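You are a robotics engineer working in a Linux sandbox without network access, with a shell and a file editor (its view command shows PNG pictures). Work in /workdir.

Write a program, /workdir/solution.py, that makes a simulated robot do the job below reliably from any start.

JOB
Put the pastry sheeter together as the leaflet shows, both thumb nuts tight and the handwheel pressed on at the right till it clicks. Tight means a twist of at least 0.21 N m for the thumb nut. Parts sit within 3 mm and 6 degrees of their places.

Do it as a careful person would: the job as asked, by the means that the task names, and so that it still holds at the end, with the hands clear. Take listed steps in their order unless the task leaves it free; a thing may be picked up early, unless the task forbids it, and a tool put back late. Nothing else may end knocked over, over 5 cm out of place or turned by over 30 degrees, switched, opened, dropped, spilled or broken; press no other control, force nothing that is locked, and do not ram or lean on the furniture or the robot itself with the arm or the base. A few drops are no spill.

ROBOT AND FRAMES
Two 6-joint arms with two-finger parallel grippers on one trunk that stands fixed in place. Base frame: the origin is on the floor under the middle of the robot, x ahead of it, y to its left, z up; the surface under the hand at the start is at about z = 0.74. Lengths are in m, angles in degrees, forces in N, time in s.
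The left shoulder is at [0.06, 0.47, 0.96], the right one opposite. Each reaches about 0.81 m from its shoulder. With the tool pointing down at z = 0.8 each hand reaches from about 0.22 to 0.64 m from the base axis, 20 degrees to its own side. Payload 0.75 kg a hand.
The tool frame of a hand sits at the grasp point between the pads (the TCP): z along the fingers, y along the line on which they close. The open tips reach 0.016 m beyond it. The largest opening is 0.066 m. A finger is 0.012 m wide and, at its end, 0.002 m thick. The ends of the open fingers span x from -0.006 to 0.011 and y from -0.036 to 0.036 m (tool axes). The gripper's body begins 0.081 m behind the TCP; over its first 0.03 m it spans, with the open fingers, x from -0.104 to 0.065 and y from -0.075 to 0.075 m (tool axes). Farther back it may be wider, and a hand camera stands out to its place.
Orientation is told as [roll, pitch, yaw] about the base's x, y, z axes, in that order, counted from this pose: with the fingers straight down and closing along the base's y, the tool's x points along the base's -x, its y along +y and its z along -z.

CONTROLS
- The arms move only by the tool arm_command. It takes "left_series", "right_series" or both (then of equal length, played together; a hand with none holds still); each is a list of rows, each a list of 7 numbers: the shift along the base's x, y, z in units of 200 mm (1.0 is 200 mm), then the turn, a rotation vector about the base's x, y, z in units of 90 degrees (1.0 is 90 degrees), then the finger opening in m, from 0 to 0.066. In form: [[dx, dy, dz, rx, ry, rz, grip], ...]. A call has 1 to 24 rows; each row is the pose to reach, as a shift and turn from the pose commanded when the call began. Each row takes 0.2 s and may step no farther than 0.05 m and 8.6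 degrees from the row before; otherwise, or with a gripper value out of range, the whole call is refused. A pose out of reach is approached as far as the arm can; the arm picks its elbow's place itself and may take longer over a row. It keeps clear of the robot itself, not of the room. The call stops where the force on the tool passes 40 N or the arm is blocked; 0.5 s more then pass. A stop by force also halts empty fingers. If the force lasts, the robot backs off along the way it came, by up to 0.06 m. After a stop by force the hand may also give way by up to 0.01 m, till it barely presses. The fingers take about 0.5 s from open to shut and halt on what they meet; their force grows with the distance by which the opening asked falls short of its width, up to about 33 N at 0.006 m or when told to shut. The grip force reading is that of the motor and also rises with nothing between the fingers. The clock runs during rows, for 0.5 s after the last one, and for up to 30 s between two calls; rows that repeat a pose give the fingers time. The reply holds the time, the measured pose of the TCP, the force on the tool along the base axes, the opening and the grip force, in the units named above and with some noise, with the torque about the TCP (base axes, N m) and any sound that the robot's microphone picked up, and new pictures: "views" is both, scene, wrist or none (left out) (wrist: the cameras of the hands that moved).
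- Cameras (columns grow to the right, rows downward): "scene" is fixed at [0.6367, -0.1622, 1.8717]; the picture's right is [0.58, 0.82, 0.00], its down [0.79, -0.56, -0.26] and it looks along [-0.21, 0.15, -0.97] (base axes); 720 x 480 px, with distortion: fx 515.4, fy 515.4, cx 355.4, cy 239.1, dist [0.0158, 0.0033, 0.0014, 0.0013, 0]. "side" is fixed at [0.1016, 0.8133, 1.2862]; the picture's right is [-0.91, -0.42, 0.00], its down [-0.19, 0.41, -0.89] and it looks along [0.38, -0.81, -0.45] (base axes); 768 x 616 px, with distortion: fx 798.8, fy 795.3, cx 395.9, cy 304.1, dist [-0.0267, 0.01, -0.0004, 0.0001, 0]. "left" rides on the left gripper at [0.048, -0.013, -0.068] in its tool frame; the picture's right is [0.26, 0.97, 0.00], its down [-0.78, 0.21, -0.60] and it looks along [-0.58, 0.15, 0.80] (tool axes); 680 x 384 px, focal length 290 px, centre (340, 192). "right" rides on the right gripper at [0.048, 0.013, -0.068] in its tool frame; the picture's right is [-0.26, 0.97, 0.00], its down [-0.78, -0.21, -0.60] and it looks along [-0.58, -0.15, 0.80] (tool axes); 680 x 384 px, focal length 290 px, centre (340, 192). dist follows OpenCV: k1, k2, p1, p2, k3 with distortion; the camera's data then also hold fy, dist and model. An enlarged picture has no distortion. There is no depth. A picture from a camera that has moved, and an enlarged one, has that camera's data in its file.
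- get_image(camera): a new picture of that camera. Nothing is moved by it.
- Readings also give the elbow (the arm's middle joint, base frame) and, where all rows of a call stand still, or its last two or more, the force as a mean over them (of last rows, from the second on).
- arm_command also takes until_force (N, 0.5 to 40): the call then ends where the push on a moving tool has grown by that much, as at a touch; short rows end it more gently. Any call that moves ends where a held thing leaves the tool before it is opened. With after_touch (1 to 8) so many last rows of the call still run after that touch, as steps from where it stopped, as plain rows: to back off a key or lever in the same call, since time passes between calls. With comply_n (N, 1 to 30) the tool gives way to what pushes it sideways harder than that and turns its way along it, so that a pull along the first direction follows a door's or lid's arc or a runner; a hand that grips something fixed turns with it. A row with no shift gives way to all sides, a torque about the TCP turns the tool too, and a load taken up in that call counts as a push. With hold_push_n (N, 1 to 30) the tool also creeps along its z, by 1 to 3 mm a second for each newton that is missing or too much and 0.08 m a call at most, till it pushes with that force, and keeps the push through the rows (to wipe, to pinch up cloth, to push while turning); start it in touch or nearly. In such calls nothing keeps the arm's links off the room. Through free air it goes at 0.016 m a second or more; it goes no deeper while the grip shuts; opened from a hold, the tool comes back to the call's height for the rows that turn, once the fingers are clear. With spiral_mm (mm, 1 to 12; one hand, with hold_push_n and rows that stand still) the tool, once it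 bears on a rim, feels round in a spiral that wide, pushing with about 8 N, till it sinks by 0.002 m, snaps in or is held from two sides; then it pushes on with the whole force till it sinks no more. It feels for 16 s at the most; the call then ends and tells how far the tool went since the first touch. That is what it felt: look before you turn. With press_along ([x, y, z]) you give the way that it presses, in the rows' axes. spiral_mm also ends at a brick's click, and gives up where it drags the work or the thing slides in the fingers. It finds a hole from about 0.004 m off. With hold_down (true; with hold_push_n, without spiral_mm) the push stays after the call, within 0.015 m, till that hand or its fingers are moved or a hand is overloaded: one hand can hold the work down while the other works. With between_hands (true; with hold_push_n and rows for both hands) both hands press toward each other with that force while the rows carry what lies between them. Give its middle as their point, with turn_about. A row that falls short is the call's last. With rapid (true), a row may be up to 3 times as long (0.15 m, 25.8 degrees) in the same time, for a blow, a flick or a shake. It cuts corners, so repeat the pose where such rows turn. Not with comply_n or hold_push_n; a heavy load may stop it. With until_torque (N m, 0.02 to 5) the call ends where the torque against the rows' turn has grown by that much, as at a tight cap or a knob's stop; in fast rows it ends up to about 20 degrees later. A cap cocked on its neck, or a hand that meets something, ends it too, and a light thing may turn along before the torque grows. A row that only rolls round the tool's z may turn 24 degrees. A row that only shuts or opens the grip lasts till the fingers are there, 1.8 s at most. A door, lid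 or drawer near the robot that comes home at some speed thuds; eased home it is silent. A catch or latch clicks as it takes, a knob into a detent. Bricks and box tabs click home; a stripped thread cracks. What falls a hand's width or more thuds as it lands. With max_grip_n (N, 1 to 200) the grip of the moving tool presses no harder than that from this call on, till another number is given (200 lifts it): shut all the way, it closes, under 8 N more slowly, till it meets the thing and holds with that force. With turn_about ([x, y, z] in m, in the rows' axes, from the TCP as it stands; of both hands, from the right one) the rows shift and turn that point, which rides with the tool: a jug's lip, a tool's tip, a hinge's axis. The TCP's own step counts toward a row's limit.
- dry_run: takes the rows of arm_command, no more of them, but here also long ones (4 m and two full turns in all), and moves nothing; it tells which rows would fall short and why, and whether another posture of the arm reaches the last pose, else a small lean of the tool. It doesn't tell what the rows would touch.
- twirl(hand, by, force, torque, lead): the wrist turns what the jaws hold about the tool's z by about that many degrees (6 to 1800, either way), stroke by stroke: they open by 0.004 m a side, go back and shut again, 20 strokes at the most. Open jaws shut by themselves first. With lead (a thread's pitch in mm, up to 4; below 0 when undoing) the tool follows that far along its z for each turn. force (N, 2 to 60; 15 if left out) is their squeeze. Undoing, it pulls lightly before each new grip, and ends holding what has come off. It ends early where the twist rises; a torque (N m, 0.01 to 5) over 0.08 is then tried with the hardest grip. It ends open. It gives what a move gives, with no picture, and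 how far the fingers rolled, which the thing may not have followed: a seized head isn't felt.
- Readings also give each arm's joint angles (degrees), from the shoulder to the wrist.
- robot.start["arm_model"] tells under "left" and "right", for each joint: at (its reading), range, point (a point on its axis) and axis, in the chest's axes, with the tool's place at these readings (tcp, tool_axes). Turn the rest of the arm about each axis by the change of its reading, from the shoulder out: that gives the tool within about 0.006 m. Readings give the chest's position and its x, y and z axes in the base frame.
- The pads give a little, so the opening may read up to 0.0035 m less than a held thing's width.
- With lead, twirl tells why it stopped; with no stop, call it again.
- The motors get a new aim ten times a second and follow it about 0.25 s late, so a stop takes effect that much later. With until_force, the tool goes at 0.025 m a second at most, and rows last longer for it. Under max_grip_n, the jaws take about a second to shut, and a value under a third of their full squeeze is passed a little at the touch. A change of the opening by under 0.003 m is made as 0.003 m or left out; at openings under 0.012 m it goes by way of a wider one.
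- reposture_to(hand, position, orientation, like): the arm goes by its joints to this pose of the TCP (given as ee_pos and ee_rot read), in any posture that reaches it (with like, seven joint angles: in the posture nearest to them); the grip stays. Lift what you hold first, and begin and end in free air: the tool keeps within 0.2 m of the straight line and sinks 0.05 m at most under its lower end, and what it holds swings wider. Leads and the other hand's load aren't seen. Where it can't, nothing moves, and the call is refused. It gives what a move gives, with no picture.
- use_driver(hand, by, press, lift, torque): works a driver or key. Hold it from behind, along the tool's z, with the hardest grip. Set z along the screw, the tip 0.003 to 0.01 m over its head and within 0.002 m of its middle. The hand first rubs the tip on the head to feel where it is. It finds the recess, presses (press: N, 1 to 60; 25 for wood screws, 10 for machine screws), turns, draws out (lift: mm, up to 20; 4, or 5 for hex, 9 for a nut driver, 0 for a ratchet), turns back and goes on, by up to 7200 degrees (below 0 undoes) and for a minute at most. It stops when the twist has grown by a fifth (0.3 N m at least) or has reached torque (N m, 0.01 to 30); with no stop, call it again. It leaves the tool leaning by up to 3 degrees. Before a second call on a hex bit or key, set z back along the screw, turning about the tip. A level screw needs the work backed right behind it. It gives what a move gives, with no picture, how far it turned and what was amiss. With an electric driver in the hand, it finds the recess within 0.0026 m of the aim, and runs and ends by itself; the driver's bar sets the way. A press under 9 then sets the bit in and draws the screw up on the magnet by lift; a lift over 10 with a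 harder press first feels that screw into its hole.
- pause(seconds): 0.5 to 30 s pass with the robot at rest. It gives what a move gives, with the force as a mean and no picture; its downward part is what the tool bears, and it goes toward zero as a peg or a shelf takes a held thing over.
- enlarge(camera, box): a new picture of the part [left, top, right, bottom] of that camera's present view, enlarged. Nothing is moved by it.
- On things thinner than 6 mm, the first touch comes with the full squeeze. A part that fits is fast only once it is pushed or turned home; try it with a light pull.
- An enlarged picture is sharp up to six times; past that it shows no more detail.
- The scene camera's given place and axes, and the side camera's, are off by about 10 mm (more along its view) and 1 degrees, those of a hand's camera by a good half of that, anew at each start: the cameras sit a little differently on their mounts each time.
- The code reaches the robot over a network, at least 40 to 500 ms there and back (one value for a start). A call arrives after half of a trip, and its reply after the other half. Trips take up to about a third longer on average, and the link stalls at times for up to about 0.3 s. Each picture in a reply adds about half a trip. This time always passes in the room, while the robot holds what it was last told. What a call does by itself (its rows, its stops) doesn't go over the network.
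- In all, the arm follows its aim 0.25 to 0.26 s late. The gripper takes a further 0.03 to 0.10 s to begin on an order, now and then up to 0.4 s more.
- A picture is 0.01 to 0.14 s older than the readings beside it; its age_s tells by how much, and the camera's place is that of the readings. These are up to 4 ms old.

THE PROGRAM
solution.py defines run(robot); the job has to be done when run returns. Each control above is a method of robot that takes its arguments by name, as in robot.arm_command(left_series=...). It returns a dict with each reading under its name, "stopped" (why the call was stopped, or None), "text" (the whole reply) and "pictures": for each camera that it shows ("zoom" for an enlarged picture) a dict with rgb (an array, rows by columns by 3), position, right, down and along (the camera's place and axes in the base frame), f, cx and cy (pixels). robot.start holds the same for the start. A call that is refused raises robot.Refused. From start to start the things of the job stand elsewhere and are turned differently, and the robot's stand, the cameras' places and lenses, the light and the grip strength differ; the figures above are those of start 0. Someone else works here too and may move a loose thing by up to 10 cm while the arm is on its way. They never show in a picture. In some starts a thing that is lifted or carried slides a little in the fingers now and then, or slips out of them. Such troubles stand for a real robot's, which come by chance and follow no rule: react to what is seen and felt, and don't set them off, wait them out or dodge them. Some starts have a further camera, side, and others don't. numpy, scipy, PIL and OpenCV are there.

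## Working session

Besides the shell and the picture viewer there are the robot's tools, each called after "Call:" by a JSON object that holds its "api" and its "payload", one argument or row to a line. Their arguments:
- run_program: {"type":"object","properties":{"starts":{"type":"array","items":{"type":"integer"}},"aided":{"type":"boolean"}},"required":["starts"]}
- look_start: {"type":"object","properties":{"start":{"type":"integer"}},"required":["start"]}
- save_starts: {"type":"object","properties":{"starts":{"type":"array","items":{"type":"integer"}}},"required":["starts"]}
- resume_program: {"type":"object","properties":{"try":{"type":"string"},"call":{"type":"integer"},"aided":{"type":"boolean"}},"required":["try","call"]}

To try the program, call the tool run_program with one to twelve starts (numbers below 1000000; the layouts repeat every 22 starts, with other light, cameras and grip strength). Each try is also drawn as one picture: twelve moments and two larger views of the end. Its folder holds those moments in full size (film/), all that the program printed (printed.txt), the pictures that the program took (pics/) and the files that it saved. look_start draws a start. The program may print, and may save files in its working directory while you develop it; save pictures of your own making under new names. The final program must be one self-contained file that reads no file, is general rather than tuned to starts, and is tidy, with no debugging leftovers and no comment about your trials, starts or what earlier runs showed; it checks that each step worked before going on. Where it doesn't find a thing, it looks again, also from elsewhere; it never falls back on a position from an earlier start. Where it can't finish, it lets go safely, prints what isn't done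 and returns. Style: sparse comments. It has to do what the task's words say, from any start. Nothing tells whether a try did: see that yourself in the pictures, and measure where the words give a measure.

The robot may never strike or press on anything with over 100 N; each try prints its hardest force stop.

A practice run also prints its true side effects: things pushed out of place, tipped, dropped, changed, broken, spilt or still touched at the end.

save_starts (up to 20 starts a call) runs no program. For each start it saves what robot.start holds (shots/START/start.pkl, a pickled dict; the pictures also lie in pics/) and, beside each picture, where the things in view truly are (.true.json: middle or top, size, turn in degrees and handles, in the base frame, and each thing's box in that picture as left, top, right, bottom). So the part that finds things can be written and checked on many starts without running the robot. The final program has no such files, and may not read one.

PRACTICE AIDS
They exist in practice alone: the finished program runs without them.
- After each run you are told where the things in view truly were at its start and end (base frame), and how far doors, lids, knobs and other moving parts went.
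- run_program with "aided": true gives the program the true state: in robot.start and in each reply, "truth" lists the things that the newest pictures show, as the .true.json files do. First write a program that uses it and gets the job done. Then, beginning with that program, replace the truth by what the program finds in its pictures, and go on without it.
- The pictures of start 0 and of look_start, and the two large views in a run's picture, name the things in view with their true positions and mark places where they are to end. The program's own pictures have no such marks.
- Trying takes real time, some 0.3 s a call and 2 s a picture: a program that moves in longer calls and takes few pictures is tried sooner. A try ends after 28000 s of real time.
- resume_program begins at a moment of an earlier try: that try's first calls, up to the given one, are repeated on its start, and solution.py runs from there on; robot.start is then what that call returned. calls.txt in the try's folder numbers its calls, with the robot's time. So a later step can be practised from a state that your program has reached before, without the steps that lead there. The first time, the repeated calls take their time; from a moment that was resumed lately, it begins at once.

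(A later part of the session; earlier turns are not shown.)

View /workdir/runs/055_start1313/film.png

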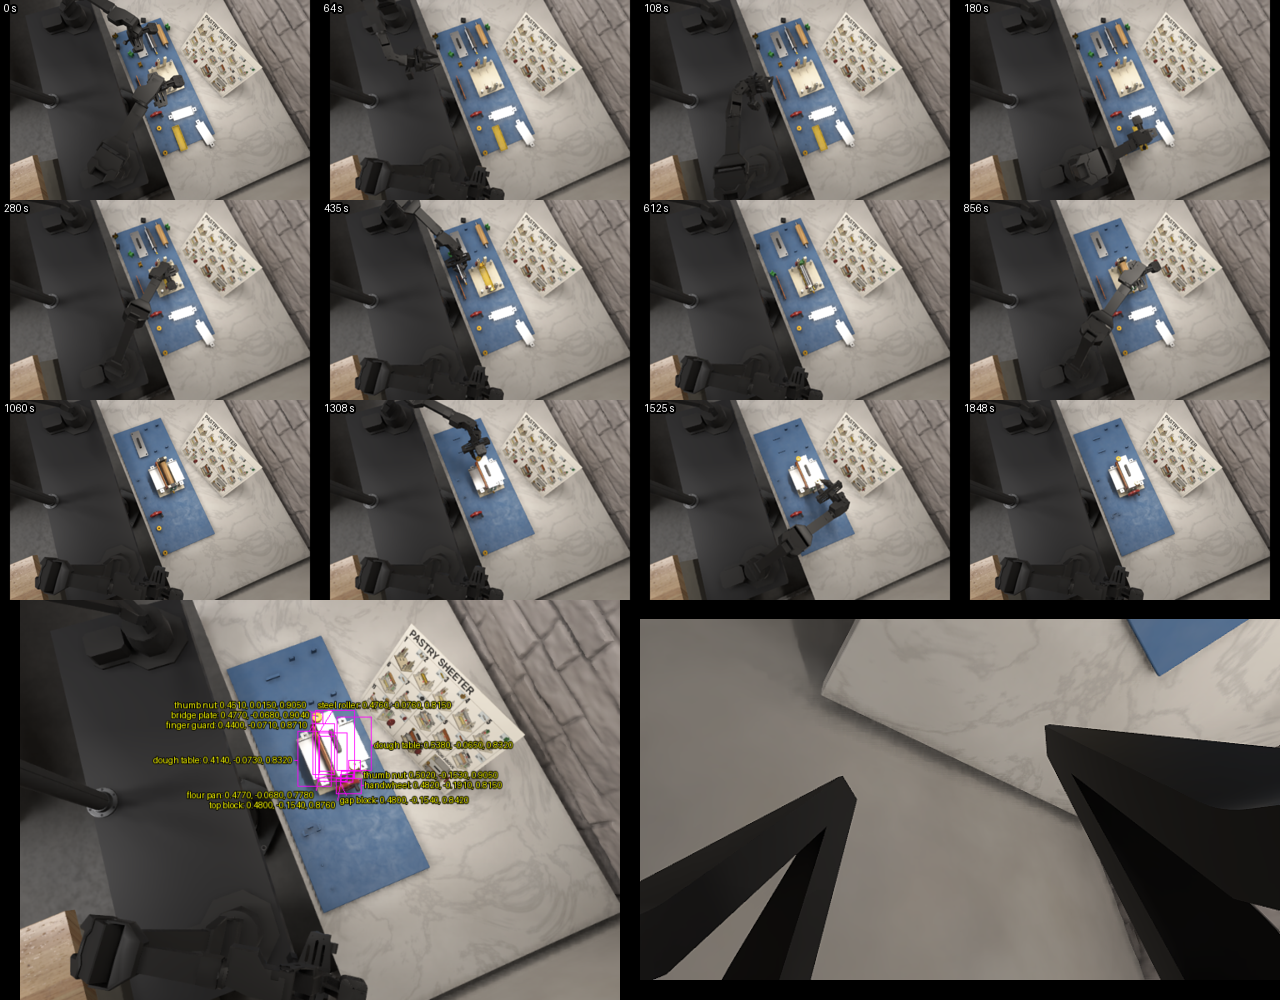

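View /workdir/runs/055_start1301/film.png

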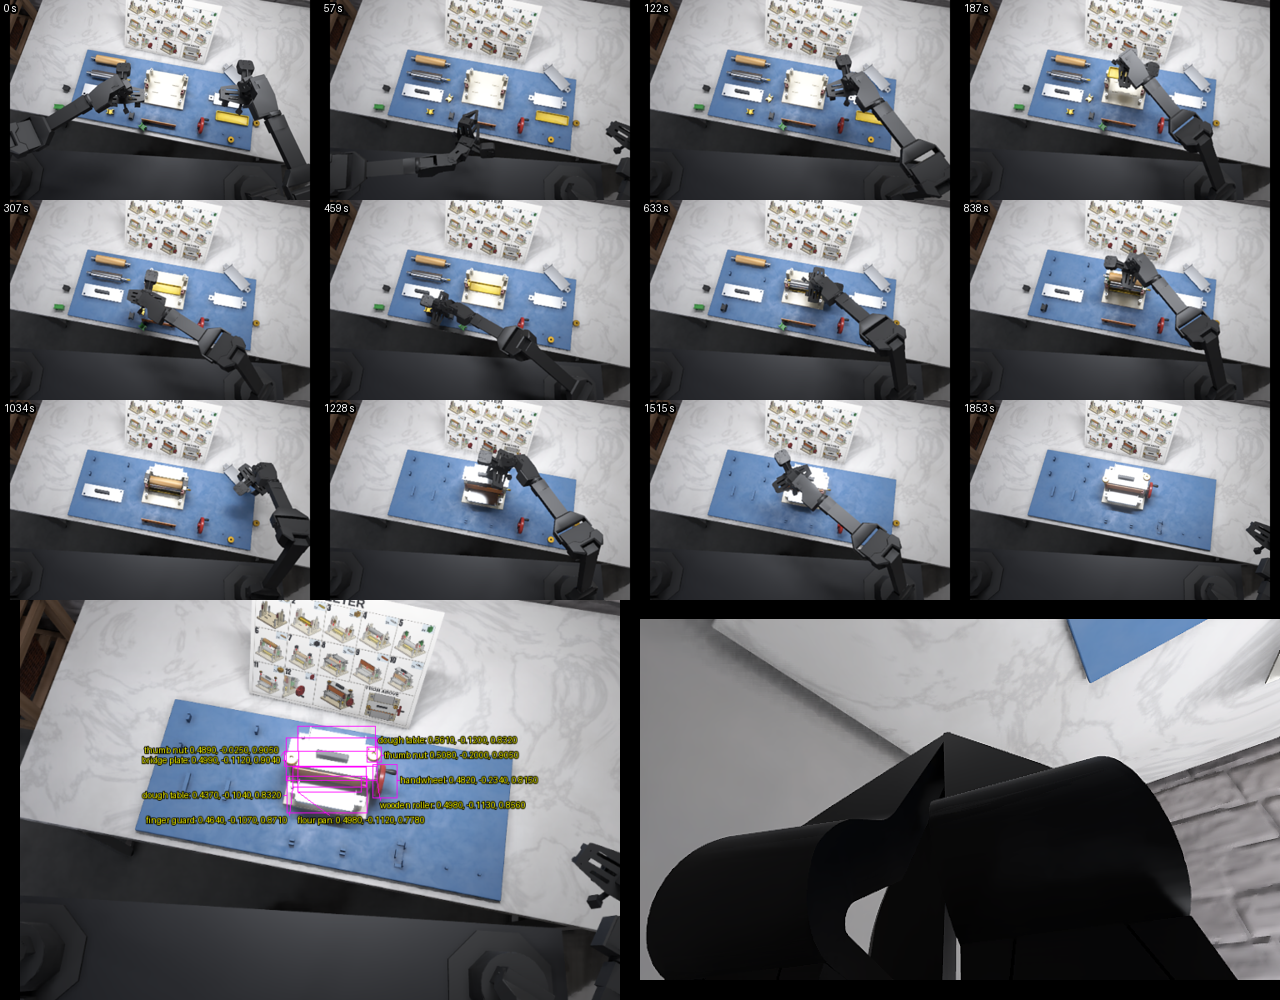

